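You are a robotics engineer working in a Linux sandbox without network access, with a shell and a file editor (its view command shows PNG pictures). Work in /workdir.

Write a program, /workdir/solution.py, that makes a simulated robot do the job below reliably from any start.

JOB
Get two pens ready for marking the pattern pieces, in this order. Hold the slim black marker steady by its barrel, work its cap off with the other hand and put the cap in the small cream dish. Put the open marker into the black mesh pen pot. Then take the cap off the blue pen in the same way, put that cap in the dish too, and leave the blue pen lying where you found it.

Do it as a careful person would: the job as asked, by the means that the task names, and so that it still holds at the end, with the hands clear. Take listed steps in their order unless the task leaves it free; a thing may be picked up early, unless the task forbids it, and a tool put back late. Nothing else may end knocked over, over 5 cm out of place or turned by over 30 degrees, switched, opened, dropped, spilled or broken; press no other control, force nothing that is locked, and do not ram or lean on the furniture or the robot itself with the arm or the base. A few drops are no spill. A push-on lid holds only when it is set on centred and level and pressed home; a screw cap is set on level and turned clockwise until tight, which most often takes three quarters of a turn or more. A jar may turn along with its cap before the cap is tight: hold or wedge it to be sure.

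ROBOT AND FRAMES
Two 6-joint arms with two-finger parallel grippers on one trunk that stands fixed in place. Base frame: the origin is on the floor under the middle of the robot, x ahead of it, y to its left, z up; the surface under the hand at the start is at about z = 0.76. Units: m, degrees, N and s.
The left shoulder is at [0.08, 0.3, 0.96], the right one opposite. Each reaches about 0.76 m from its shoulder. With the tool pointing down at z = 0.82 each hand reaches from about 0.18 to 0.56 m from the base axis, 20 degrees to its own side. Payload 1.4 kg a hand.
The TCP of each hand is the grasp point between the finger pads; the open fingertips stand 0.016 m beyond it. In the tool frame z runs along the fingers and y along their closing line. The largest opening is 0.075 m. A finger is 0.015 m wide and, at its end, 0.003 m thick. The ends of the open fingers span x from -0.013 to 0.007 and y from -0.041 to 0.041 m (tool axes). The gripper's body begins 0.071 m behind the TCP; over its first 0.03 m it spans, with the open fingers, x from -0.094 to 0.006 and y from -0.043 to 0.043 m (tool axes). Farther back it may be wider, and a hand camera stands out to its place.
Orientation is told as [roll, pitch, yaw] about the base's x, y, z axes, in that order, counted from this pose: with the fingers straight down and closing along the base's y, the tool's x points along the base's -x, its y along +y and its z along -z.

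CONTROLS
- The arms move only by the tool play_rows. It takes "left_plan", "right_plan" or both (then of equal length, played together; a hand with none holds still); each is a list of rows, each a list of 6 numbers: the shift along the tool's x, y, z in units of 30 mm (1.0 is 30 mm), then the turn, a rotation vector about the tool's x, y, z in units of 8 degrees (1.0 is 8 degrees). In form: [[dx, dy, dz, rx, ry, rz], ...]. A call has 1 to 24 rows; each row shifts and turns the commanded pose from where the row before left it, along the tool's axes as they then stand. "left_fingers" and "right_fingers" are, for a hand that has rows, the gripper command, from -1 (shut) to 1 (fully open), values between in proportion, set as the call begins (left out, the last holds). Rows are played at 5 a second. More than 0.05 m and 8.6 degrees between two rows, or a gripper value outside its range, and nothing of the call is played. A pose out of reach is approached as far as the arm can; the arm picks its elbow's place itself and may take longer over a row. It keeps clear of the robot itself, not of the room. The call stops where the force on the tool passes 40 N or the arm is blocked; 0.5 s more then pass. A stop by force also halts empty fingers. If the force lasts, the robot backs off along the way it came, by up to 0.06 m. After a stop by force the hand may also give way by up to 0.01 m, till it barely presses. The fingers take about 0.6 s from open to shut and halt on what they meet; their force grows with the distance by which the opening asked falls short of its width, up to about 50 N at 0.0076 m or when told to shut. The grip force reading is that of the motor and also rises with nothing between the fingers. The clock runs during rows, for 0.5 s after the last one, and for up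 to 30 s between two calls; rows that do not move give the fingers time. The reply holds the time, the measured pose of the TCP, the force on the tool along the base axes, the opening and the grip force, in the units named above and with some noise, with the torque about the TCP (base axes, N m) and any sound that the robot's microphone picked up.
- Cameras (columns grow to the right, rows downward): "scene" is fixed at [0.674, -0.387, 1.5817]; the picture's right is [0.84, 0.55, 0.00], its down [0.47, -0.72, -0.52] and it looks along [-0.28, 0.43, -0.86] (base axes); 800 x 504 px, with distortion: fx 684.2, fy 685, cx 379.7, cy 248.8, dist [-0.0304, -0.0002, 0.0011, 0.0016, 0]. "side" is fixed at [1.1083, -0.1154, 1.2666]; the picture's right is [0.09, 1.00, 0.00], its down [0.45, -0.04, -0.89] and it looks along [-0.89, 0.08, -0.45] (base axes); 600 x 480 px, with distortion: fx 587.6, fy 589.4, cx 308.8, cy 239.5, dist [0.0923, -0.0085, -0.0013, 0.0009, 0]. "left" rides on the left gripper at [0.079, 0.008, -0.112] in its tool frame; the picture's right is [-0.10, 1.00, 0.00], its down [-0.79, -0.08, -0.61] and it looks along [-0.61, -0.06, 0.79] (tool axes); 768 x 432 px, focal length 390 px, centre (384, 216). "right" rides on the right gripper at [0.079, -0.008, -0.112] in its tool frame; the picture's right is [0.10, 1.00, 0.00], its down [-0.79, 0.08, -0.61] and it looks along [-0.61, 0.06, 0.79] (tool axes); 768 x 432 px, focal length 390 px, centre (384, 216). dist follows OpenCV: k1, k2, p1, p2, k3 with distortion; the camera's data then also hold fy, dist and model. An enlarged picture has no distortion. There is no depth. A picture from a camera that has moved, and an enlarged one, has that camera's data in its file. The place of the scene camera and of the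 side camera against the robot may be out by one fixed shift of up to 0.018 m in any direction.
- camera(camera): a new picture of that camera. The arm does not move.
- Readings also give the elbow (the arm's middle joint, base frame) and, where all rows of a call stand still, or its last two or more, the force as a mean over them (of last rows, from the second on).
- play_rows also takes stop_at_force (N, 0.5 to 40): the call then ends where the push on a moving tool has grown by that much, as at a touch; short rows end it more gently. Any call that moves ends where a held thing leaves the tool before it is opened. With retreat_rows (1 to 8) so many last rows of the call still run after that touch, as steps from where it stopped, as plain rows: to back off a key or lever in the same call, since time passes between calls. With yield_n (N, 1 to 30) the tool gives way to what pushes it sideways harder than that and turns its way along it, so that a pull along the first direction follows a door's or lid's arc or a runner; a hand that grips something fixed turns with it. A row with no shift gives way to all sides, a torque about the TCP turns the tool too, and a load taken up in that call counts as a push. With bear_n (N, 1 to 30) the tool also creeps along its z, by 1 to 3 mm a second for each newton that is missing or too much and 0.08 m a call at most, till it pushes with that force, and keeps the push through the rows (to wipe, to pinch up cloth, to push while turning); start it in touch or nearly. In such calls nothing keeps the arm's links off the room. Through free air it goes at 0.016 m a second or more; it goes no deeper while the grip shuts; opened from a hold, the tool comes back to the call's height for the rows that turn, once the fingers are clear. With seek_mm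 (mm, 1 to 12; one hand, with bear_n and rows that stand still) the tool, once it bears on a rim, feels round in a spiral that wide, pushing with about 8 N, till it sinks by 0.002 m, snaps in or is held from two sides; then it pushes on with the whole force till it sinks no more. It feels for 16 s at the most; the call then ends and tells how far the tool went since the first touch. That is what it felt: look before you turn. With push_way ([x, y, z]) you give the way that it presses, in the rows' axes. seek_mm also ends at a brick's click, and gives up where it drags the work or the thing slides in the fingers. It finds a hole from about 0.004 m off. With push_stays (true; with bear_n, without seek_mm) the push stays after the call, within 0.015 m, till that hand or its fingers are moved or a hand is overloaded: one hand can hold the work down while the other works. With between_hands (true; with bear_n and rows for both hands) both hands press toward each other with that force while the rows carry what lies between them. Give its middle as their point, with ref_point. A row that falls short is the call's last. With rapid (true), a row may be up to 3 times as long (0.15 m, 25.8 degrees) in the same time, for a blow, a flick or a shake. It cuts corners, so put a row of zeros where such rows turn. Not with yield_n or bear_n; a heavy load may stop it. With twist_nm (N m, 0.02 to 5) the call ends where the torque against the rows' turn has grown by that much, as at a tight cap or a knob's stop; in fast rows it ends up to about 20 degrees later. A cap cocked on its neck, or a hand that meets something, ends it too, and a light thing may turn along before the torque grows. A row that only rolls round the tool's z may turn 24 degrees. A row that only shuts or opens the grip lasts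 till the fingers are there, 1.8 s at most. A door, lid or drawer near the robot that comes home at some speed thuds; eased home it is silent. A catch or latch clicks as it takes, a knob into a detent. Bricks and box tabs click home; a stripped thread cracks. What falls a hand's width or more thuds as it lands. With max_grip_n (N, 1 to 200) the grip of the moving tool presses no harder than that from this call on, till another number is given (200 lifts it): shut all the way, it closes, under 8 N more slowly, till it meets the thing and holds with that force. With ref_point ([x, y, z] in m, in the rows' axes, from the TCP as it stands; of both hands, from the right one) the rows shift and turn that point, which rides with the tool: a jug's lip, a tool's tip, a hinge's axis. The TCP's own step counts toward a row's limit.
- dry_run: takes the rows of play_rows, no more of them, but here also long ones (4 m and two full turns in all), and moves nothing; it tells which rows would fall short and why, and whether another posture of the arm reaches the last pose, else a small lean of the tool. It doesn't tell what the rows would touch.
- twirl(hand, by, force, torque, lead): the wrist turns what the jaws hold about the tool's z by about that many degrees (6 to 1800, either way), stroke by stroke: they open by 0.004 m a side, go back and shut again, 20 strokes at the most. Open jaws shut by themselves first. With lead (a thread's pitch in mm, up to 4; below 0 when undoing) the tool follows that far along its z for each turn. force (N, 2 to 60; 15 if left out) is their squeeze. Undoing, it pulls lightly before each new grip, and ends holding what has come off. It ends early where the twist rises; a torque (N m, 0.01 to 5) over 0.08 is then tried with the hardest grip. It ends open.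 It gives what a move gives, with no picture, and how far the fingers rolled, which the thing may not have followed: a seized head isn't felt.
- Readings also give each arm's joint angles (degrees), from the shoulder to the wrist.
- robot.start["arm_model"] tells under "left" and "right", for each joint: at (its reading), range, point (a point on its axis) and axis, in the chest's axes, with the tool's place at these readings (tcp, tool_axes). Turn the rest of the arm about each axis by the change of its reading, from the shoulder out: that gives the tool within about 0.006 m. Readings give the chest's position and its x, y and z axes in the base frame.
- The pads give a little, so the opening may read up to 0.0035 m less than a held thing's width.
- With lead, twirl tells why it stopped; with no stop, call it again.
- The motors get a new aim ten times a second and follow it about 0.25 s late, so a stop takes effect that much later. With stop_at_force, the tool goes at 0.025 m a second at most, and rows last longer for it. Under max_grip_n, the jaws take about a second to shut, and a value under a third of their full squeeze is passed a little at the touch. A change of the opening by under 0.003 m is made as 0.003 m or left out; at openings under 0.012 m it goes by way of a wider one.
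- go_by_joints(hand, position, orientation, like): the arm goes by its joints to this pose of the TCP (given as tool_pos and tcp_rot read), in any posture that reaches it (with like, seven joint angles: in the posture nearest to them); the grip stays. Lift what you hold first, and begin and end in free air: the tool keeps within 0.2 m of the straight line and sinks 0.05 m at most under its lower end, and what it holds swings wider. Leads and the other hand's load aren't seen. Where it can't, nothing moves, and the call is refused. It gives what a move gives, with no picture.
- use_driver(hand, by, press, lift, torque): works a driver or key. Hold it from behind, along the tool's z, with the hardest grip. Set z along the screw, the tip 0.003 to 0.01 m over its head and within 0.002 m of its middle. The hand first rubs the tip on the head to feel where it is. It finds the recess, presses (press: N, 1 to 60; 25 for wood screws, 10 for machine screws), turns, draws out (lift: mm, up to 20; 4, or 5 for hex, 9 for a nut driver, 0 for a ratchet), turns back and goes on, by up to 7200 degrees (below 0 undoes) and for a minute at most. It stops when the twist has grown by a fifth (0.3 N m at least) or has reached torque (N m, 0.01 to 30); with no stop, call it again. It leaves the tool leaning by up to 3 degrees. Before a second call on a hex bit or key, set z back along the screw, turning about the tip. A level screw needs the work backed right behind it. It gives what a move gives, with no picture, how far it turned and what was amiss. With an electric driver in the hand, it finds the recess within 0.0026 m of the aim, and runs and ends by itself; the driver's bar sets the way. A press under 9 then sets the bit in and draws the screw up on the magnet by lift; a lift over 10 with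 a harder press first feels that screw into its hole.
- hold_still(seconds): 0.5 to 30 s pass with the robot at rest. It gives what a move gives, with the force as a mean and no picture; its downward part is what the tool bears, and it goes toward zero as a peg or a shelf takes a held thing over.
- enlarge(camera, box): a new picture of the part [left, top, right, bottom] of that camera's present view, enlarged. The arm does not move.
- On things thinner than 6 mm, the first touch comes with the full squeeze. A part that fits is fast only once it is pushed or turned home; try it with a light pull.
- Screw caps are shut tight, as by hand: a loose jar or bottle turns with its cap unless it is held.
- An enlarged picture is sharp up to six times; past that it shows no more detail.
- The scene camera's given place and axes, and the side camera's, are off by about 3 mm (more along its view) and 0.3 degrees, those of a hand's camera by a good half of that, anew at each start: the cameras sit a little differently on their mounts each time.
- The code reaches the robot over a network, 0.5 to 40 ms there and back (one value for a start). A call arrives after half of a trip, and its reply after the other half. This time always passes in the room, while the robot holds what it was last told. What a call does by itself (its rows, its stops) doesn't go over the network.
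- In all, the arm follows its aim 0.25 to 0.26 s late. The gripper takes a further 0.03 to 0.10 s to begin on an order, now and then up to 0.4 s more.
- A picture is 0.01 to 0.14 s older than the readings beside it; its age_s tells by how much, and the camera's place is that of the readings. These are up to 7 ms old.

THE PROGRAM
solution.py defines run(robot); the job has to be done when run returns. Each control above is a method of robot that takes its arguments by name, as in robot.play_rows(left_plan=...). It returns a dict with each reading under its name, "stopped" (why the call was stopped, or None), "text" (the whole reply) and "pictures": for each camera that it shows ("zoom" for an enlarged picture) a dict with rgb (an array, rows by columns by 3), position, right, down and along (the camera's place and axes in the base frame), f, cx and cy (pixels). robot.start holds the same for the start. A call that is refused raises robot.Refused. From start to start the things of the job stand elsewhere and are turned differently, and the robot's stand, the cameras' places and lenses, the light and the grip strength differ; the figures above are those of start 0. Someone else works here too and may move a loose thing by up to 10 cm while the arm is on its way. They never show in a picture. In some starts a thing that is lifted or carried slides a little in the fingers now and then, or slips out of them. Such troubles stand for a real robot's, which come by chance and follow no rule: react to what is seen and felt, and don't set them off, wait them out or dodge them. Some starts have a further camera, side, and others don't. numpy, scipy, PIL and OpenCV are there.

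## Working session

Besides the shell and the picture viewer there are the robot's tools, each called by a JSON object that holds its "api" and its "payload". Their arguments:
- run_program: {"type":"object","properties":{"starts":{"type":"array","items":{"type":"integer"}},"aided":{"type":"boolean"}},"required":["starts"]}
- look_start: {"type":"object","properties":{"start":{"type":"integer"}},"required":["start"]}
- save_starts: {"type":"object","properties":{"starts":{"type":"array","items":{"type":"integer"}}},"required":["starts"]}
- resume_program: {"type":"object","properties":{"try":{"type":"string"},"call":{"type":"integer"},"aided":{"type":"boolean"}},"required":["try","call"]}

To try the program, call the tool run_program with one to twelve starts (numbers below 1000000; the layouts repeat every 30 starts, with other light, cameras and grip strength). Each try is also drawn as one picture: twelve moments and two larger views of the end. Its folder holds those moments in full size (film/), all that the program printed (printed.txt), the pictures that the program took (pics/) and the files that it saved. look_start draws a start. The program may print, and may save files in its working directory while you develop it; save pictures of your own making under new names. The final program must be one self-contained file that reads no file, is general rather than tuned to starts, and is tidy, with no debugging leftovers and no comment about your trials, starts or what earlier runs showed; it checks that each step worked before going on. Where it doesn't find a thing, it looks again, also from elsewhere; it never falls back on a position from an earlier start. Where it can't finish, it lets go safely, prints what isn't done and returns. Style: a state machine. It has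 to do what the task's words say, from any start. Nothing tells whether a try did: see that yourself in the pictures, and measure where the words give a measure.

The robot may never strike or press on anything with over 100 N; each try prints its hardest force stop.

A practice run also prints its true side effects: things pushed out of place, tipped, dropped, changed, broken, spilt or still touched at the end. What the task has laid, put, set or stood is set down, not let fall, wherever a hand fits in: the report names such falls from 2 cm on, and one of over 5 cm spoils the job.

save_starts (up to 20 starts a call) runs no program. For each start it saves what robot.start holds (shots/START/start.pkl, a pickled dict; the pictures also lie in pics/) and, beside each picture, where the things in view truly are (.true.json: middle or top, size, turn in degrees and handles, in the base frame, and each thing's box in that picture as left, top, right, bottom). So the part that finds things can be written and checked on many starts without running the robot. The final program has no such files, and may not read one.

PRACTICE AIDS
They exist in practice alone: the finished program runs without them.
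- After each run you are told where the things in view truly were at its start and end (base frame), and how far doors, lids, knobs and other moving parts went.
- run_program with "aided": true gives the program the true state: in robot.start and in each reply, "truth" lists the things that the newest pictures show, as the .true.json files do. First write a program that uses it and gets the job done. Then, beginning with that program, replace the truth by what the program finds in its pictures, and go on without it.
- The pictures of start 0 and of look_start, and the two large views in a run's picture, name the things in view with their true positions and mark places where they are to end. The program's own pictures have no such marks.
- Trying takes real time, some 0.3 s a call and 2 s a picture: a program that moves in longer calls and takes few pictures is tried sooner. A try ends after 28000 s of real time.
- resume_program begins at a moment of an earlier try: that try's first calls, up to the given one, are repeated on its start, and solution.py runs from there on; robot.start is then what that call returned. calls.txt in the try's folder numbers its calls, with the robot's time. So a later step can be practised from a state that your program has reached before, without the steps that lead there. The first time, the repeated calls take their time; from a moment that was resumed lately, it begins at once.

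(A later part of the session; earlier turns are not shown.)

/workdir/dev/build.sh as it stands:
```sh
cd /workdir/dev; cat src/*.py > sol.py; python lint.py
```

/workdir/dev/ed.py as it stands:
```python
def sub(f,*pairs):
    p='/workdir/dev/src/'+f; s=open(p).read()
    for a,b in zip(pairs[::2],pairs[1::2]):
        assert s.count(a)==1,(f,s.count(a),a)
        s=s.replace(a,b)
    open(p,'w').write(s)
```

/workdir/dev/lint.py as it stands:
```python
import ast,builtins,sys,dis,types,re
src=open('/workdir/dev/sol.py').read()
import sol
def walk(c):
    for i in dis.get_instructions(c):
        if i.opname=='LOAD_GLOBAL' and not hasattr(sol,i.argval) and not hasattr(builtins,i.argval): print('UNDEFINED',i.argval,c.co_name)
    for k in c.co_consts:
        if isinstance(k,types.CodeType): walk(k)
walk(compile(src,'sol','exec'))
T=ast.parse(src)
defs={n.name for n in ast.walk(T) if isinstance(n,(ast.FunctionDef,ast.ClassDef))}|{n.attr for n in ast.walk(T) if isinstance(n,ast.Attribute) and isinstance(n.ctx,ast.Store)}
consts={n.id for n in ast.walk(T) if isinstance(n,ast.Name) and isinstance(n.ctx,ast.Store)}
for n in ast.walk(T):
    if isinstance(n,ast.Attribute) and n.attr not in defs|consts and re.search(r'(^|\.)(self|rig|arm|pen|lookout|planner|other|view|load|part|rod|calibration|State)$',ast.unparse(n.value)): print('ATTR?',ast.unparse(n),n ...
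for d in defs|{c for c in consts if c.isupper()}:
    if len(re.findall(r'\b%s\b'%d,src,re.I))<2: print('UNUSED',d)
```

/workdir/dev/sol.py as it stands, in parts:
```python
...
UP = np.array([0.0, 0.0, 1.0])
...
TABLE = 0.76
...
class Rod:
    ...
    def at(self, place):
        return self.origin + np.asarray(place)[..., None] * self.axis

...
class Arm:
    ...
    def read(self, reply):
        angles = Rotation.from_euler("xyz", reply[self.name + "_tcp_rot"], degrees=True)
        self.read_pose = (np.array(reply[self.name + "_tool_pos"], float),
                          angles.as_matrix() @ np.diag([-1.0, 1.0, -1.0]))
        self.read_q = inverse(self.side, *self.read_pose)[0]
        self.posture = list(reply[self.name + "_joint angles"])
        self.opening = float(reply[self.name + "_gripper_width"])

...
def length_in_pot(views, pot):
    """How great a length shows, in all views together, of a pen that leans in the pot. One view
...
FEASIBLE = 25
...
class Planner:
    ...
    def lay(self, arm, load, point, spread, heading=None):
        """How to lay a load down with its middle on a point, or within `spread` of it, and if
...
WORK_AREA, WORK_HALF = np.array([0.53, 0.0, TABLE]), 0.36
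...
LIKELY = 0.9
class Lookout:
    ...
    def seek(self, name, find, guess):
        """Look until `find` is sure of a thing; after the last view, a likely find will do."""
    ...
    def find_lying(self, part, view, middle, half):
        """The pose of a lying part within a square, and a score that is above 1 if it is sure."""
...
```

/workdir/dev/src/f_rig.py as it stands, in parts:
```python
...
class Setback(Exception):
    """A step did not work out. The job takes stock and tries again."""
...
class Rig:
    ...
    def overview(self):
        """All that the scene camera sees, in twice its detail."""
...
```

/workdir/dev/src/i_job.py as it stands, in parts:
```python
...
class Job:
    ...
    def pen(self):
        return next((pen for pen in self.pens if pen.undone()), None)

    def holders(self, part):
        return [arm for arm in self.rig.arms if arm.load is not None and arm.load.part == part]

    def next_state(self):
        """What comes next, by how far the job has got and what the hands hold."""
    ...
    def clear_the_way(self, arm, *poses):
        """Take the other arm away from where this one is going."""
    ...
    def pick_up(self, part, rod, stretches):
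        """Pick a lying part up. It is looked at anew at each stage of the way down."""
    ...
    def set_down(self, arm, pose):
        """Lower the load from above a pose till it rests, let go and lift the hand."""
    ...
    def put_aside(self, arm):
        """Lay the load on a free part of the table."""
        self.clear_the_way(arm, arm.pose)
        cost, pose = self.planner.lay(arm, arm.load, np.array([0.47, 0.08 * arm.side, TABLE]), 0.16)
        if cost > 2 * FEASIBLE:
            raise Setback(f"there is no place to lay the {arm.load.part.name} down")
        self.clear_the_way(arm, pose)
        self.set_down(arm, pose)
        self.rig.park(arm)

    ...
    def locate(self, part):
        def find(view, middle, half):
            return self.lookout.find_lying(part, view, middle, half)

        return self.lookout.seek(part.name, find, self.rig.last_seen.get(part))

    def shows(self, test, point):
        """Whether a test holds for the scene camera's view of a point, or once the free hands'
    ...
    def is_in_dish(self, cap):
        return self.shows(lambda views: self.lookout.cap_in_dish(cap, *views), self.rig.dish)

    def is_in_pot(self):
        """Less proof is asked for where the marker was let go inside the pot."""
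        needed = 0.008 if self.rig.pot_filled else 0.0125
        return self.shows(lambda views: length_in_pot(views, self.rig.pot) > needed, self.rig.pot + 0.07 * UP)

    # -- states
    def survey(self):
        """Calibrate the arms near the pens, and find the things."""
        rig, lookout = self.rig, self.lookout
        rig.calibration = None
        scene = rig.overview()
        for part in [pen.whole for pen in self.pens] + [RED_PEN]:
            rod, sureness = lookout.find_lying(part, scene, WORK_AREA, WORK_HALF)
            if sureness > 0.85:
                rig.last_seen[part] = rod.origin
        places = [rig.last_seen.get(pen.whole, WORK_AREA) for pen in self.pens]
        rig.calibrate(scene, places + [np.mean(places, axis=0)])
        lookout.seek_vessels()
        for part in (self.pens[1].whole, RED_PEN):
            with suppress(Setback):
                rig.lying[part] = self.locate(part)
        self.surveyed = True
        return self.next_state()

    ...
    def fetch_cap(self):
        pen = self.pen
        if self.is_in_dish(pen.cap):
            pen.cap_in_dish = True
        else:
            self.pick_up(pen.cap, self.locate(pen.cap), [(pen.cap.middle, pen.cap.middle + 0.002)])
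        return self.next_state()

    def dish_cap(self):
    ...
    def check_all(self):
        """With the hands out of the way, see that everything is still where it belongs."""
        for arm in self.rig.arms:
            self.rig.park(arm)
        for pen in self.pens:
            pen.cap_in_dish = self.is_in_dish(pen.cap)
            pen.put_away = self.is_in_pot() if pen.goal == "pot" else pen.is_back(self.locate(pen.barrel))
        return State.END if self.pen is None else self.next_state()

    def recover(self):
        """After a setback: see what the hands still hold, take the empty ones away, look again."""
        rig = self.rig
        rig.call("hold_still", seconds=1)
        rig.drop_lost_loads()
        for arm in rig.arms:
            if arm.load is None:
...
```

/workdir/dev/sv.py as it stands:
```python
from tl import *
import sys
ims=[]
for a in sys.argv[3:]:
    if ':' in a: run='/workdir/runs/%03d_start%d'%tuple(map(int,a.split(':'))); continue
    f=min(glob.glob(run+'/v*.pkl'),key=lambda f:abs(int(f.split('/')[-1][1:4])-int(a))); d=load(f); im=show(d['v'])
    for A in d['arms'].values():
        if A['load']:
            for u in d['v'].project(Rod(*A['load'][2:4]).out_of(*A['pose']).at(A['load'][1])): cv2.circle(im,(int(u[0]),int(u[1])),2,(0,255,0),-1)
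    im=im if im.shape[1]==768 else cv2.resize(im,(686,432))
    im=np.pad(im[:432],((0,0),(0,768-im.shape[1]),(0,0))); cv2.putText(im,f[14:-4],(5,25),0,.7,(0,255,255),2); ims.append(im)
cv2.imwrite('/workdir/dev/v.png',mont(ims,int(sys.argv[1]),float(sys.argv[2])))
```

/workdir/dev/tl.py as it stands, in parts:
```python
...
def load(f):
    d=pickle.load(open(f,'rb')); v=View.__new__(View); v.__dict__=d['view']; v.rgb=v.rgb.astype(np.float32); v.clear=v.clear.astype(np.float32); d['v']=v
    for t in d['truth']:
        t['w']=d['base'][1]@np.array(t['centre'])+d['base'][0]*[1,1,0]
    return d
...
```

View /workdir/dev/v.png

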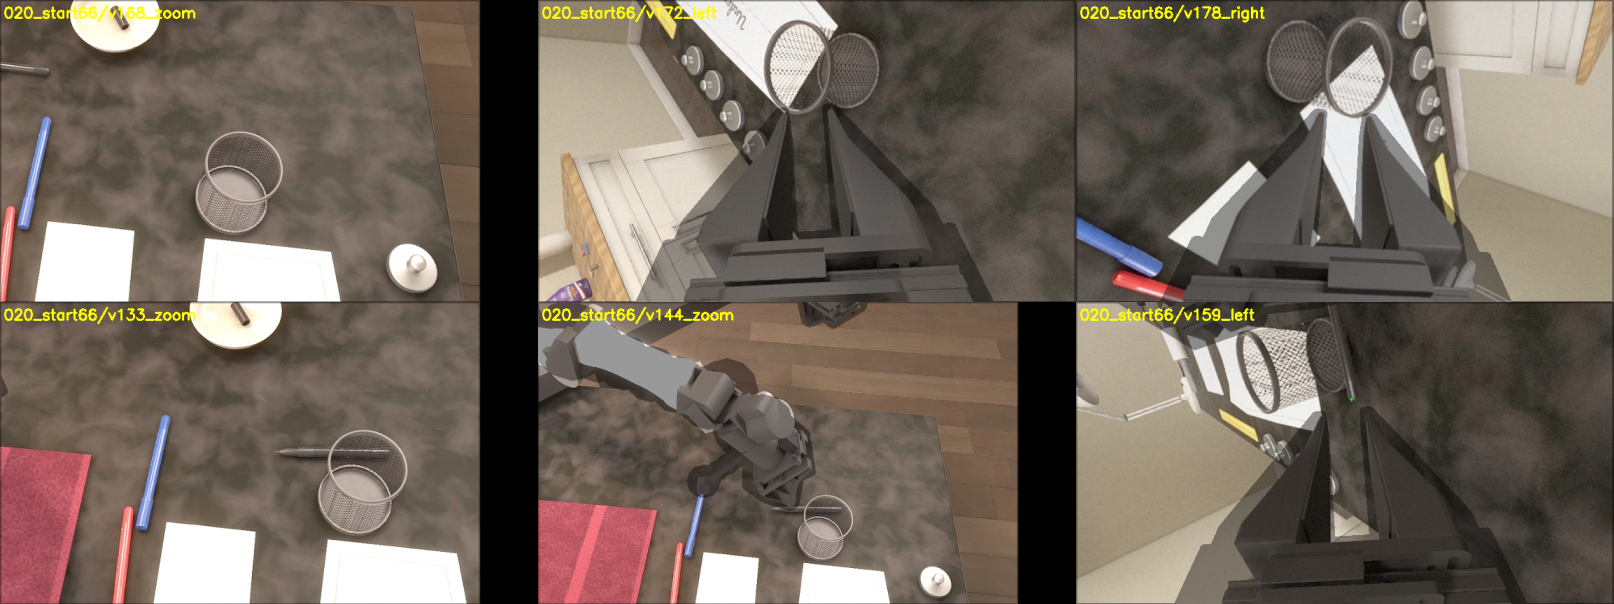

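```bash
cd /workdir/dev; cat > e1.py <<'EOF'
from ed import sub
sub('i_job.py',
'''        self.clear_the_way(arm, arm.pose)
        cost, pose = self.planner.lay(arm, arm.load, np.array([0.47, 0.08 * arm.side, TABLE]), 0.16)
        if cost > 2 * FEASIBLE:
            raise Setback(f"there is no place to lay the {arm.load.part.name} down")
        self.clear_the_way(arm, pose)
        self.set_down(arm, pose)
''','''        part = arm.load.part
        self.clear_the_way(arm, arm.pose)
        cost, pose = self.planner.lay(arm, arm.load, np.array([0.47, 0.08 * arm.side, TABLE]), 0.16)
        if cost > 2 * FEASIBLE:
            raise Setback(f"there is no place to lay the {part.name} down")
        self.clear_the_way(arm, pose)
        self.rig.lying[part] = self.set_down(arm, pose)
''',
'''        return self.lookout.seek(part.name, find, self.rig.last_seen.get(part))
''','''        rod = self.lookout.seek(part.name, find, self.rig.last_seen.get(part))
        self.rig.lying[part], self.rig.last_seen[part] = rod, rod.at(part.middle)
        return rod
''',
'''                rig.lying[part] = self.locate(part)
''','''                self.locate(part)
''',
'''        """Less proof is asked for where the marker was let go inside the pot."""
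        needed = 0.008 if self.rig.pot_filled else 0.0125
        return self.shows(lambda views: length_in_pot(views, self.rig.pot) > needed, self.rig.pot + 0.07 * UP)
''','''        """Less proof is asked for where the marker was let go inside the pot, and more where
        something like it lies on the table."""
        rig, marker = self.rig, self.pens[0].barrel
        if marker in rig.lying:
            return False
        needed = 0.008 if rig.pot_filled else 0.0125
        if self.lookout.find_lying(marker, rig.overview(), WORK_AREA, WORK_HALF)[1] > LIKELY:
            needed *= 2
        return self.shows(lambda views: length_in_pot(views, rig.pot) > needed, rig.pot + 0.07 * UP)
''',
'''        if self.is_in_dish(pen.cap):
            pen.cap_in_dish = True
        else:
            self.pick_up(pen.cap, self.locate(pen.cap), [(pen.cap.middle, pen.cap.middle + 0.002)])
        return self.next_state()
''','''        pen.cap_in_dish = self.is_in_dish(pen.cap)
        if pen.cap_in_dish:
            return self.next_state()
        if not (self.holders(pen.barrel) or pen.put_away):
            # A barrel whose place is known is not taken for its cap.
            with suppress(Setback):
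                self.locate(pen.barrel)
        self.pick_up(pen.cap, self.locate(pen.cap), [(pen.cap.middle, pen.cap.middle + 0.002)])
        return self.next_state()
''')
EOF
python e1.py; sh build.sh; sed -n 28,52p src/f_rig.py; cat tl.py | head -40
```

```text
        self.fallen = set()
        self.heard_pop = False

    def other(self, arm):
        return self.arms[arm is self.arms[0]]

    # -- clearances

    def room_gaps(self, centres, radii):
        """For each ball, its distance from the trunk, the dish, the pot, lying pens and the
        clutter at the sides."""
        gaps = np.maximum(0.45 - np.abs(centres[..., 1]), centres[..., 2] - TABLE - 0.15)
        gaps = np.minimum(gaps, trunk_distance(centres - np.mean([arm.base_shift for arm in self.arms], 0)))
        walls = [(self.dish, (DISH_FOOT, DISH_FLOOR), (DISH_RADIUS, DISH_HEIGHT)),
                 (self.pot, (POT_RADIUS, 0), (POT_RADIUS, POT_HEIGHT))]
        if self.pot_filled:
            walls += [(self.pot, (0, 0.14), (0.055, 0.125)), (self.pot, (0.05, 0.1), (0.055, 0.125))]
        for middle, low, high in walls:
            if middle is not None:
                section = np.stack([length(centres[..., :2] - middle[:2]), centres[..., 2] - TABLE], -1)
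                gaps = np.minimum(gaps, segment_distance(section, np.array(low), np.array(high)))
        for part, rod in self.lying.items():
            gaps = np.minimum(gaps, segment_distance(centres, *rod.at(part.span)) - CAP_RADIUS)
        return gaps - radii

import sys,pickle,json,glob,time; sys.path.insert(0,'/workdir/dev')
from sol import *
from mont import mont
np.set_printoptions(precision=1,suppress=True,linewidth=200)
def load(f):
    d=pickle.load(open(f,'rb')); v=View.__new__(View); v.__dict__=d['view']; v.rgb=v.rgb.astype(np.float32); v.clear=v.clear.astype(np.float32); d['v']=v
    for t in d['truth']:
        t['w']=d['base'][1]@np.array(t['centre'])+d['base'][0]*[1,1,0]
    return d
def start_view(s,cam='scene'):
    d=pickle.load(open(f'/workdir/shots/{s}/start.pkl','rb')); c=d['pictures'][cam]
    K=np.array([[c['f'],0,c['cx']-.5],[0,c['fy'],c['cy']-.5],[0,0,1]]); K2=K.copy(); K2[1,1]=c['f']
    v=View(dict(c,rgb=cv2.undistort(c['rgb'],K,np.array(c['dist']),None,K2)))
    class R: start=d
    Rig(R).hide_arms(v)
    return v,json.load(open(f'/workdir/shots/{s}/pics/000_scene.true.json'))['things']
def true_pen(T,name,key='centre'):
    b=[t for t in T if t['name']==name]
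    caps=[np.array(t[key]) for t in T if t['name']=='pen cap']
    if not b or not caps: return None
    b=np.array(b[0][key]); c=min(caps,key=lambda c:abs(length(c-b)-.058))
    return Rod(b,unit(c-b)) if abs(length(c-b)-.058)<.004 else None
def show(v): return np.ascontiguousarray((255*(np.clip(v.rgb,0,255)[:,:,::-1]/255)**.7*(0.6+0.4*v.clear[...,None])).astype(np.uint8))
def draw(im,v,part,rod,col=(0,255,0)):
    s=np.linspace(*part.span,25); P=rod.at(s); n=unit(np.cross(P-v.position,rod.axis))*part.radius(s)[:,None]
    for u in v.project(np.vstack([P+n,P-n])): cv2.circle(im,(int(u[0]+.5),int(u[1]+.5)),1,col,-1)
def drawring(im,v,c,r,h,col=(0,255,0)):
    for u in v.project(np.r_[c[:2],TABLE+h]+r*direction(np.linspace(0,6.28,30))): cv2.circle(im,(int(u[0]+.5),int(u[1]+.5)),1,col,-1)
```

```bash
cd /workdir/dev; python - <<'EOF'
s=open('cfg.py').read()
s=s.replace("   66:[","   61:[('DISH_CAP',\"black marker's cap\",1,.5,'drop'),('DISH_CAP',\"open blue pen\",1,.5,'drop')],\n   63:[('POT_BARREL','open black marker',1,.4,'drop'),('DISH_CAP',\"blue pen's cap\",1,.4,'drop')],\n   66:[")
open('cfg.py','w').write(s)
EOF
cat sm.py
```

```text
import sys,glob,re
for n in range(int(sys.argv[1]),int(sys.argv[-1])+1):
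  for d in glob.glob('/workdir/runs/%03d_*'%n):
    print('#####',d.split('/')[-1]); st=''; out=[]; crash=False
    for l in open(d+'/dbg.txt'):
        l=re.sub(r' +',' ',l.rstrip()); f=[float(x) for x in re.findall(r'-?\d+\.?\d*',l)][1:]
        if 'Traceback' in l: crash=True
        if '] == ' in l: st=l.split()[2]; continue
        l=l.replace('File "/workdir/dev/','')
        k=l.split()[1] if len(l.split())>1 else ''
        show=crash and ('sol.py' in l or 'Error' in l) or k in('MOVED','STOP','REFUSED','PRINT','grip','learn','unsettled') or k=='HEARD' and 'pop' not in l
        if k=='held': show=('None' not in l and (abs(f[0])>5 or abs(f[1])>3)) or (len(f)>=3 and max(map(abs,f[-3:]))>5)
        if k=='find': show=f[0]<1.12 or (len(f)>3 and st!='SURVEY' and max(map(abs,f[1:]))>5)
        if k=='again': show='None' in l or max(map(abs,f))>5
        if k=='shut': show=max(map(abs,f[2:]))>3.5 or (st.startswith('FETCH') and not -.5<f[1]<2.6) or f[0]<.008
        if k in('meet','dish_plan','goal_plan'): show=f[0]>8
        if k=='in': show=f[0]<13 if 'pot' in l else 'None' in l or max(map(abs,f))>30
        if k=='let': show=min(f)>(24 if 'cap' in l else 12)
        if show: print(' ',st[:10],l[:170])
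```

{"api": "run_program", "payload": {"starts": [66,61,63,60,62,64], "aided": true}}

```text
start 66: the program ran to its end; ended at 1373 s after 840 calls; force stops 0; side effects: blue pen was pushed out of place; picture: runs/021_start66/film.png
truly, at the start (base frame, m): pattern marker middle [0.657, 0.116, 0.766], turned -135.0 degrees; button dish middle [0.477, 0.059, 0.776], turned -31.0 degrees; pen pot middle [0.757, 0.004, 0.809], turned 131.0 degrees; blue fabric pen middle [0.583, -0.149, 0.766], turned -135.0 degrees; pen cap middle [0.622, -0.191, 0.766], turned -135.0 degrees; pen cap middle [0.615, 0.155, 0.766], turned -135.0 degrees; red fabric pen middle [0.656, -0.245, 0.766], turned -128.0 degrees; pen cap middle [0.7, -0.283, 0.766], turned -128.0 degrees; fill flap middle [0.353, -0.633, 0.857], turned to -0.0 degrees (shut 0.0, open 120.0); steam iron middle [0.283, -0.614, 0.829], turned 164.0 degrees; pocket welt piece middle [0.742, -0.205, 0.761], its own corners [[0.714, -0.106, 0.76], [0.644, -0.177, 0.76], [0.771, -0.304, 0.761], [0.841, -0.233, 0.76]], 100% lying open; interfacing offcut middle [0.614, -0.634, 0.766], its own corners [[0.608, -0.597, 0.766], [0.554, -0.653, 0.767], [0.63, -0.661, 0.766], [0.69, -0.645, 0.766]], 100% lying open
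truly, at the end (base frame, m): pattern marker middle [0.757, 0.007, 0.819], turned -149.0 degrees; button dish middle [0.477, 0.059, 0.776], turned -31.0 degrees; pen pot middle [0.756, 0.004, 0.809], turned 132.0 degrees; blue fabric pen middle [0.43, -0.108, 0.765], turned -153.0 degrees; pen cap middle [0.483, 0.068, 0.773], turned -109.0 degrees; red fabric pen middle [0.656, -0.245, 0.766], turned -128.0 degrees; pen cap middle [0.7, -0.283, 0.766], turned -128.0 degrees; fill flap middle [0.353, -0.633, 0.857], turned to -0.0 degrees (shut 0.0, open 120.0); steam iron middle [0.283, -0.614, 0.829], turned 164.0 degrees; pocket welt piece middle [0.742, -0.205, 0.761], its own corners [[0.714, -0.106, 0.76], [0.644, -0.177, 0.76], [0.771, -0.304, 0.761], [0.841, -0.233, 0.76]], 100% lying open; interfacing offcut middle [0.614, -0.634, 0.766], its own corners [[0.608, -0.597, 0.766], [0.554, -0.653, 0.767], [0.63, -0.661, 0.766], [0.69, -0.645, 0.766]], 100% lying open
truly, parts that move: fill flap turns from 0 (shut) to 120 (open) degrees: -0 at the start, -0 to -0 on the way, -0 at the end; spray button slides from 0 (shut) to 5 (open) mm: -0 at the start, -0 to -0 on the way, -0 at the end; heat dial turns from 0 (shut) to 270 (open) degrees: 0 at the start, 0 to 0 on the way, 0 at the end; steam slider slides from 0 (shut) to 10 (open) mm: 0 at the start, 0 to 0 on the way, 0 at the end; steam shot button slides from 0 (shut) to 5 (open) mm: -0 at the start, -0 to -0 on the way, -0 at the end
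Setback in POT_BARREL: a move ended early: stopped: the held thing left the tool
Setback in DISH_CAP: a move ended early: stopped: the held thing left the tool
Setback in FETCH_CAP: the blue pen's cap is nowhere to be seen
Setback in FETCH_CAP: the blue pen's cap is nowhere to be seen
Setback in FETCH_CAP: the blue pen's cap is nowhere to be seen
Setback in FETCH_CAP: the blue pen's cap is nowhere to be seen
Setback in FETCH_CAP: the blue pen's cap is nowhere to be seen
Setback in FETCH_CAP: the blue pen's cap is nowhere to be seen
Setback in FETCH_CAP: the blue pen's cap is nowhere to be seen
Setback in FETCH_CAP: the blue pen's cap is nowhere to be seen
Setback in FETCH_CAP: the blue pen's cap is nowhere to be seen
Not done: put the blue pen's cap in the dish; put the open blue pen back in its place.

start 61: the program ran to its end; ended at 728 s after 541 calls; force stops 0; side effects: blue pen was pushed out of place; picture: runs/021_start61/film.png
truly, at the start (base frame, m): pattern marker middle [0.551, 0.152, 0.766], turned -135.0 degrees; button dish middle [0.378, 0.037, 0.776], turned 142.0 degrees; pen pot middle [0.619, 0.038, 0.809], turned -39.0 degrees; blue fabric pen middle [0.477, -0.113, 0.766], turned -135.0 degrees; pen cap middle [0.509, 0.191, 0.766], turned -135.0 degrees; red fabric pen middle [0.55, -0.209, 0.766], turned -128.0 degrees; pen cap middle [0.516, -0.156, 0.766], turned -135.0 degrees; pen cap middle [0.594, -0.247, 0.766], turned -128.0 degrees; pocket welt piece middle [0.636, -0.17, 0.761], its own corners [[0.608, -0.071, 0.76], [0.538, -0.141, 0.76], [0.665, -0.269, 0.761], [0.735, -0.198, 0.76]], 100% lying open; interfacing offcut middle [0.508, -0.599, 0.766], its own corners [[0.502, -0.562, 0.766],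 [0.448, -0.618, 0.767], [0.524, -0.625, 0.766], [0.584, -0.61, 0.766]], 100% lying open; steam iron middle [0.177, -0.578, 0.829], turned 164.0 degrees
truly, at the end (base frame, m): pattern marker middle [0.626, 0.033, 0.819], turned -66.0 degrees; button dish middle [0.376, 0.037, 0.776], turned 142.0 degrees; pen pot middle [0.628, 0.035, 0.809], turned -42.0 degrees; blue fabric pen middle [0.482, 0.064, 0.765], turned 80.0 degrees; red fabric pen middle [0.55, -0.209, 0.766], turned -128.0 degrees; pen cap middle [0.594, -0.247, 0.766], turned -128.0 degrees; pen cap middle [0.376, 0.048, 0.773], turned 70.0 degrees; pocket welt piece middle [0.636, -0.17, 0.761], its own corners [[0.608, -0.071, 0.76], [0.538, -0.141, 0.76], [0.665, -0.269, 0.761], [0.735, -0.198, 0.76]], 100% lying open; pen cap middle [0.373, 0.018, 0.773], turned -13.0 degrees; interfacing offcut middle [0.508, -0.599, 0.766], its own corners [[0.502, -0.562, 0.766], [0.448, -0.618, 0.767], [0.524, -0.625, 0.766], [0.584, -0.61, 0.766]], 100% lying open; steam iron middle [0.177, -0.578, 0.829], turned 164.0 degrees
truly, parts that move: steam slider slides from 0 (shut) to 10 (open) mm: 0 at the start, 0 to 0 on the way, 0 at the end; fill flap turns from 0 (shut) to 120 (open) degrees: -0 at the start, -0 to -0 on the way, -0 at the end; spray button slides from 0 (shut) to 5 (open) mm: -0 at the start, -0 to -0 on the way, -0 at the end; steam shot button slides from 0 (shut) to 5 (open) mm: -0 at the start, -0 to -0 on the way, -0 at the end; heat dial turns from 0 (shut) to 270 (open) degrees: 0 at the start, 0 to 0 on the way, 0 at the end
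Setback in DISH_CAP: a move ended early: stopped: the held thing left the tool
Setback in DISH_CAP: a move ended early: stopped: the held thing left the tool
Setback in FETCH_BARREL: the fingers missed the open blue pen
Setback in FETCH_BARREL: the open blue pen lies otherwise than before
Setback in FETCH_BARREL: the fingers missed the open blue pen
Setback in FETCH_BARREL: the fingers missed the open blue pen
Setback in FETCH_BARREL: the fingers missed the open blue pen
Setback in FETCH_BARREL: the fingers missed the open blue pen
Setback in FETCH_BARREL: the fingers missed the open blue pen
Setback in FETCH_BARREL: the fingers missed the open blue pen
Setback in FETCH_BARREL: the open blue pen lies otherwise than before
Not done: put the open blue pen back in its place.

start 63: the program ran to its end; ended at 517 s after 346 calls; force stops 0; side effects: none; picture: runs/021_start63/film.png
truly, at the start (base frame, m): pattern marker middle [0.587, 0.116, 0.766], turned -135.0 degrees; button dish middle [0.38, 0.037, 0.776], turned -142.0 degrees; pen pot middle [0.574, -0.03, 0.809], turned 159.0 degrees; blue fabric pen middle [0.512, -0.149, 0.766], turned -135.0 degrees; pen cap middle [0.551, -0.191, 0.766], turned -135.0 degrees; red fabric pen middle [0.586, -0.245, 0.766], turned -128.0 degrees; pen cap middle [0.544, 0.155, 0.766], turned -135.0 degrees; pen cap middle [0.629, -0.283, 0.766], turned -128.0 degrees; pocket welt piece middle [0.672, -0.205, 0.761], its own corners [[0.644, -0.106, 0.76], [0.573, -0.177, 0.76], [0.7, -0.304, 0.761], [0.771, -0.233, 0.76]], 100% lying open; interfacing offcut middle [0.544, -0.634, 0.766], its own corners [[0.537, -0.597, 0.766], [0.483, -0.653, 0.767], [0.559, -0.661, 0.766], [0.619, -0.645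, 0.766]], 100% lying open
truly, at the end (base frame, m): pattern marker middle [0.518, -0.041, 0.82], turned 167.0 degrees; button dish middle [0.38, 0.037, 0.776], turned -142.0 degrees; pen pot middle [0.524, -0.044, 0.809], turned 162.0 degrees; blue fabric pen middle [0.515, -0.139, 0.765], turned -137.0 degrees; red fabric pen middle [0.586, -0.245, 0.766], turned -128.0 degrees; pen cap middle [0.629, -0.283, 0.766], turned -128.0 degrees; pen cap middle [0.383, 0.045, 0.773], turned -112.0 degrees; pen cap middle [0.376, 0.02, 0.773], turned -93.0 degrees; pocket welt piece middle [0.672, -0.205, 0.761], its own corners [[0.644, -0.106, 0.76], [0.573, -0.177, 0.76], [0.7, -0.304, 0.761], [0.771, -0.233, 0.76]], 100% lying open; heat dial middle [0.205, -0.612, 0.836], turned to 0.0 degrees (shut 0.0, open 270.0); steam iron middle [0.212, -0.614, 0.829], turned 164.0 degrees; interfacing offcut middle [0.544, -0.634, 0.766], its own corners [[0.537, -0.597, 0.766], [0.483, -0.653, 0.767], [0.559, -0.661, 0.766], [0.619, -0.645, 0.766]], 100% lying open
truly, parts that move: spray button slides from 0 (shut) to 5 (open) mm: -0 at the start, -0 to -0 on the way, -0 at the end; steam slider slides from 0 (shut) to 10 (open) mm: 0 at the start, 0 to 0 on the way, 0 at the end; fill flap turns from 0 (shut) to 120 (open) degrees: -0 at the start, -0 to -0 on the way, -0 at the end; heat dial turns from 0 (shut) to 270 (open) degrees: 0 at the start, 0 to 0 on the way, 0 at the end
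Setback in POT_BARREL: a move ended early: stopped: the held thing left the tool
Setback in DISH_CAP: a move ended early: stopped: the held thing left the tool
The job is done.

start 60: the program ran to its end; ended at 347 s after 226 calls; force stops 0; side effects: none; picture: runs/021_start60/film.png
truly, at the start (base frame, m): pattern marker middle [0.587, 0.116, 0.766], turned -135.0 degrees; button dish middle [0.418, 0.05, 0.776], turned -64.0 degrees; pen pot middle [0.609, -0.04, 0.809], turned -73.0 degrees; blue fabric pen middle [0.512, -0.149, 0.766], turned -135.0 degrees; pen cap middle [0.551, -0.191, 0.766], turned -135.0 degrees; red fabric pen middle [0.586, -0.245, 0.766], turned -128.0 degrees; pen cap middle [0.544, 0.155, 0.766], turned -135.0 degrees; pen cap middle [0.629, -0.283, 0.766], turned -128.0 degrees; pocket welt piece middle [0.672, -0.205, 0.761], its own corners [[0.644, -0.106, 0.76], [0.573, -0.177, 0.76], [0.7, -0.304, 0.761], [0.771, -0.233, 0.76]], 100% lying open; spray button middle [0.247, -0.615, 0.877], slid to -0.0 (shut 0.0, open 0.005); steam shot button middle [0.242, -0.63, 0.877], slid to -0.0 (shut 0.0, open 0.005); heat dial middle [0.205, -0.612, 0.836], turned to 0.0 degrees (shut 0.0, open 270.0); steam iron middle [0.212, -0.614, 0.829], turned 164.0 degrees; interfacing offcut middle [0.544, -0.634, 0.766], its own corners [[0.537, -0.597, 0.766], [0.483, -0.653, 0.767], [0.559, -0.661, 0.766], [0.619, -0.645, 0.766]], 100% lying open
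truly, at the end (base frame, m): pattern marker middle [0.603, -0.04, 0.82], turned 132.0 degrees; button dish middle [0.418, 0.051, 0.776], turned -64.0 degrees; pen pot middle [0.609, -0.04, 0.809], turned -73.0 degrees; blue fabric pen middle [0.514, -0.142, 0.765], turned -137.0 degrees; red fabric pen middle [0.586, -0.245, 0.766], turned -128.0 degrees; pen cap middle [0.629, -0.283, 0.766], turned -128.0 degrees; pen cap middle [0.42, 0.062, 0.773], turned -109.0 degrees; pen cap middle [0.424, 0.035, 0.773], turned 94.0 degrees; pocket welt piece middle [0.672, -0.205, 0.761], its own corners [[0.644, -0.106, 0.76], [0.573, -0.177, 0.76], [0.7, -0.304, 0.761], [0.771, -0.233, 0.76]], 100% lying open; spray button middle [0.247, -0.615, 0.877], slid to -0.0 (shut 0.0, open 0.005); steam shot button middle [0.242, -0.63, 0.877], slid to -0.0 (shut 0.0, open 0.005); heat dial middle [0.205, -0.612, 0.836], turned to 0.0 degrees (shut 0.0, open 270.0); interfacing offcut middle [0.544, -0.634, 0.766], its own corners [[0.537, -0.597, 0.766], [0.483, -0.653, 0.767], [0.559, -0.661, 0.766], [0.619, -0.645, 0.766]], 100% lying open; steam iron middle [0.212, -0.614, 0.829], turned 164.0 degrees
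truly, parts that move: spray button slides from 0 (shut) to 5 (open) mm: -0 at the start, -0 to -0 on the way, -0 at the end; steam shot button slides from 0 (shut) to 5 (open) mm: -0 at the start, -0 to -0 on the way, -0 at the end; heat dial turns from 0 (shut) to 270 (open) degrees: 0 at the start, 0 to 0 on the way, 0 at the end; steam slider slides from 0 (shut) to 10 (open) mm: 0 at the start, 0 to 0 on the way, 0 at the end; fill flap turns from 0 (shut) to 120 (open) degrees: -0 at the start, -0 to -0 on the way, -0 at the end
The job is done.

start 62: the program ran to its end; ended at 349 s after 233 calls; force stops 0; side effects: none; picture: runs/021_start62/film.png
truly, at the start (base frame, m): pattern marker middle [0.622, 0.081, 0.766], turned -135.0 degrees; button dish middle [0.424, -0.001, 0.776], turned -27.0 degrees; pen pot middle [0.565, -0.087, 0.809], turned 39.0 degrees; blue fabric pen middle [0.548, -0.184, 0.766], turned -135.0 degrees; pen cap middle [0.587, -0.227, 0.766], turned -135.0 degrees; red fabric pen middle [0.621, -0.28, 0.766], turned -128.0 degrees; pen cap middle [0.579, 0.12, 0.766], turned -135.0 degrees; pen cap middle [0.665, -0.318, 0.766], turned -128.0 degrees; pocket welt piece middle [0.707, -0.24, 0.761], its own corners [[0.679, -0.142, 0.76], [0.608, -0.212, 0.76], [0.735, -0.339, 0.761], [0.806, -0.269, 0.76]], 100% lying open; spray button middle [0.282, -0.65, 0.877], slid to -0.0 (shut 0.0, open 0.005); fill flap middle [0.318, -0.669, 0.857], turned to -0.0 degrees (shut 0.0, open 120.0); steam shot button middle [0.278, -0.666, 0.877], slid to -0.0 (shut 0.0, open 0.005); steam iron middle [0.247, -0.649, 0.829], turned 164.0 degrees; interfacing offcut middle [0.579, -0.67, 0.766], its own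 corners [[0.573, -0.633, 0.766], [0.519, -0.688, 0.767], [0.595, -0.696, 0.766], [0.655, -0.68, 0.766]], 100% lying open
truly, at the end (base frame, m): pattern marker middle [0.571, -0.086, 0.82], turned 80.0 degrees; button dish middle [0.424, 0.001, 0.776], turned -27.0 degrees; pen pot middle [0.566, -0.087, 0.809], turned 39.0 degrees; blue fabric pen middle [0.549, -0.177, 0.765], turned -137.0 degrees; red fabric pen middle [0.621, -0.28, 0.766], turned -128.0 degrees; pen cap middle [0.665, -0.318, 0.766], turned -128.0 degrees; pen cap middle [0.417, -0.013, 0.773], turned -61.0 degrees; pen cap middle [0.427, 0.011, 0.773], turned -107.0 degrees; pocket welt piece middle [0.707, -0.24, 0.761], its own corners [[0.679, -0.142, 0.76], [0.608, -0.212, 0.76], [0.735, -0.339, 0.761], [0.806, -0.269, 0.76]], 100% lying open; spray button middle [0.282, -0.65, 0.877], slid to -0.0 (shut 0.0, open 0.005); fill flap middle [0.318, -0.669, 0.857], turned to -0.0 degrees (shut 0.0, open 120.0); heat dial middle [0.241, -0.647, 0.836], turned to 0.0 degrees (shut 0.0, open 270.0); steam shot button middle [0.278, -0.666, 0.877], slid to -0.0 (shut 0.0, open 0.005); steam iron middle [0.247, -0.649, 0.829], turned 164.0 degrees; interfacing offcut middle [0.579, -0.67, 0.766], its own corners [[0.573, -0.633, 0.766], [0.519, -0.688, 0.767], [0.595, -0.696, 0.766], [0.655, -0.68, 0.766]], 100% lying open
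truly, parts that move: spray button slides from 0 (shut) to 5 (open) mm: -0 at the start, -0 to -0 on the way, -0 at the end; fill flap turns from 0 (shut) to 120 (open) degrees: -0 at the start, -0 to -0 on the way, -0 at the end; steam shot button slides from 0 (shut) to 5 (open) mm: -0 at the start, -0 to -0 on the way, -0 at the end; steam slider slides from 0 (shut) to 10 (open) mm: 0 at the start, 0 to 0 on the way, 0 at the end; heat dial turns from 0 (shut) to 270 (open) degrees: 0 at the start, 0 to 0 on the way, 0 at the end
The job is done.

start 64: the program ran to its end; ended at 364 s after 245 calls; force stops 0; side effects: none; picture: runs/021_start64/film.png
truly, at the start (base frame, m): pattern marker middle [0.516, 0.116, 0.766], turned -135.0 degrees; button dish middle [0.383, 0.03, 0.776], turned -164.0 degrees; pen pot middle [0.48, -0.074, 0.809], turned -37.0 degrees; blue fabric pen middle [0.442, -0.149, 0.766], turned -135.0 degrees; red fabric pen middle [0.515, -0.245, 0.766], turned -128.0 degrees; pen cap middle [0.481, -0.191, 0.766], turned -135.0 degrees; pen cap middle [0.473, 0.155, 0.766], turned -135.0 degrees; pen cap middle [0.559, -0.283, 0.766], turned -128.0 degrees; pocket welt piece middle [0.601, -0.205, 0.761], its own corners [[0.573, -0.106, 0.76], [0.502, -0.177, 0.76], [0.629, -0.304, 0.761], [0.7, -0.233, 0.76]], 100% lying open
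truly, at the end (base frame, m): pattern marker middle [0.524, -0.041, 0.82], turned -40.0 degrees; button dish middle [0.385, 0.03, 0.776], turned -164.0 degrees; pen pot middle [0.528, -0.041, 0.809], turned -37.0 degrees; blue fabric pen middle [0.446, -0.146, 0.765], turned -137.0 degrees; red fabric pen middle [0.515, -0.245, 0.766], turned -128.0 degrees; pen cap middle [0.559, -0.283, 0.766], turned -128.0 degrees; pocket welt piece middle [0.601, -0.205, 0.761], its own corners [[0.573, -0.106, 0.76], [0.502, -0.177, 0.76], [0.629, -0.304, 0.761], [0.7, -0.233, 0.76]], 100% lying open; pen cap middle [0.386, 0.04, 0.773], turned -115.0 degrees; pen cap middle [0.377, 0.012, 0.773], turned -120.0 degrees; pattern weight middle [0.795, 0.103, 0.775], turned -135.0 degrees
truly, parts that move: steam slider slides from 0 (shut) to 10 (open) mm: 0 at the start, 0 to 0 on the way, 0 at the end; fill flap turns from 0 (shut) to 120 (open) degrees: -0 at the start, -0 to -0 on the way, -0 at the end; spray button slides from 0 (shut) to 5 (open) mm: -0 at the start, -0 to -0 on the way, -0 at the end; heat dial turns from 0 (shut) to 270 (open) degrees: 0 at the start, 0 to 0 on the way, 0 at the end
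The job is done.
```

```bash
cd /workdir; grep -n "inject" runs/021_start61/dbg.txt; awk '/inject.*open blue/{f=1} f' runs/021_start61/dbg.txt | cut -c1-150 | head -60; echo; awk '/inject.*blue pen.s cap/{f=1} f' runs/021_start66/dbg.txt | cut -c1-150 | head -12
```

```text
34:[106] PRINT inject ['DISH_CAP', "black marker's cap", 0, 0.5, 'drop'] [0.4646, 0.1362, 0.8313]
89:[248] PRINT inject ['DISH_CAP', 'open blue pen', 0, 0.5, 'drop'] [0.4636, 0.0956, 0.8278]
[248] PRINT inject ['DISH_CAP', 'open blue pen', 0, 0.5, 'drop'] [0.4636, 0.0956, 0.8278]
[248] PRINT heard thud
[248] STOP stopped: the held thing left the tool  0.0 0.0118
[249] PRINT Setback in DISH_CAP: a move ended early: stopped: the held thing left the tool
[249] == RECOVER 375s
[254] == DISH_CAP 380s
[256]   dish_plan 1.5 [40. 61. 58. 65.  4. 57.]
[261]   in dish black [2.8 6.5]
[261]   dish_plan 1.5 [40. 62. 57. 65.  4. 55.]
[261]   dish_plan 5.3 [ 51.  63.  56.  66. -10. -24.]
[263]   let go blue pen's cap ends z [19.2 21.4]
[269]   in dish blue [ -1.3 -15.7]
[270] == FETCH_BARREL 408s
[271]   find open blue pen 1.74 [  0.3  10.9 -19.5]
[271]   option left -0.004 [-0.9  0.   0.5] 0.3
[271]   grip left (0, -0.059500000000000004) 3
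[277]   again open blue pen [0.6 0.1]
[282]   again open blue pen [-0.1  0.2]
[287]   again open blue pen [ 1.  -0.2]
[291]   shut left 0.0 tips 16.8 shift [-1.5  0.6 -3.6]
[292] PRINT Setback in FETCH_BARREL: the fingers missed the open blue pen
[292] == RECOVER 437s
[299] == FETCH_BARREL 445s
[300]   find open blue pen 1.73 [ -0.4  10.7 -19. ]
[300]   option left -0.003 [-0.9 -0.   0.5] 0.3
[300]   grip left (0, -0.048) 3
[306]   again open blue pen [-0.8 -0.1]
[311]   again open blue pen [0.7 0.1]
[316]   find open blue pen 1.71 [-0.1 -0.1 -0.6]
[316]   again open blue pen [-0.2 10.8]
[316] PRINT Setback in FETCH_BARREL: the open blue pen lies otherwise than before
[316] == RECOVER 465s
[322] == FETCH_BARREL 476s
[323]   find open blue pen 1.79 [  0.   10.9 -19.5]
[323]   option left -0.003 [-0.9 -0.   0.5] 0.4
[323]   grip left (0, -0.048) 3
[329]   again open blue pen [-0.2 -0.1]
[334]   again open blue pen [0.7 0.4]
[342]   again open blue pen [0.7 0. ]
[346]   shut left 0.0 tips 15.7 shift [-0.4  0.2 -3.1]
[347] PRINT Setback in FETCH_BARREL: the fingers missed the open blue pen
[347] == RECOVER 507s
[354] == FETCH_BARREL 516s
[355]   find open blue pen 1.78 [  0.   10.9 -19.5]
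[355]   option left -0.004 [-0.9  0.   0.5] 0.4
[355]   grip left (0, -0.059500000000000004) 3
[361]   again open blue pen [-0.1  0.3]
[366]   again open blue pen [0.5 0. ]
[371]   again open blue pen [0.  0.1]
[379]   shut left 0.0 tips 16.1 shift [-0.3 -0.3 -0.9]
[380] PRINT Setback in FETCH_BARREL: the fingers missed the open blue pen
[380] == RECOVER 546s
[387] == FETCH_BARREL 555s
[388]   find open blue pen 1.77 [  0.   10.9 -19.5]
[388]   option left -0.004 [-0.9  0.   0.5] 0.3
[388]   grip left (0, -0.048) 3
[394]   again open blue pen [-0.2 -0.1]
[399]   again open blue pen [0.1 0.1]
[406]   again open blue pen [-0.   0.5]
[412]   unsettled left [ 1.6 -0.9  3.9] tol 1.0

[286] PRINT inject ['DISH_CAP', "blue pen's cap", 0, 0.1, 'drop'] [0.3913, -0.0903, 0.8185]
[286] PRINT heard None
[286] STOP stopped: the held thing left the tool  0.0 0.009
[287] PRINT Setback in DISH_CAP: a move ended early: stopped: the held thing left the tool
[287] == RECOVER 434s
[288] HEARD  thud, thud 0.0 0.009
[292] == FETCH_CAP 442s
[294]   in dish blue None
[300]   in dish blue None
[300]   in dish blue None
[301]   find blue pen's cap 0.00 None
[306]   find blue pen's cap 0.00 None
```

```bash
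cd /workdir/dev; python sv.py 3 0.6 021:61 271 275 280 285 021:66 283 290
```

```text
(no output)
```

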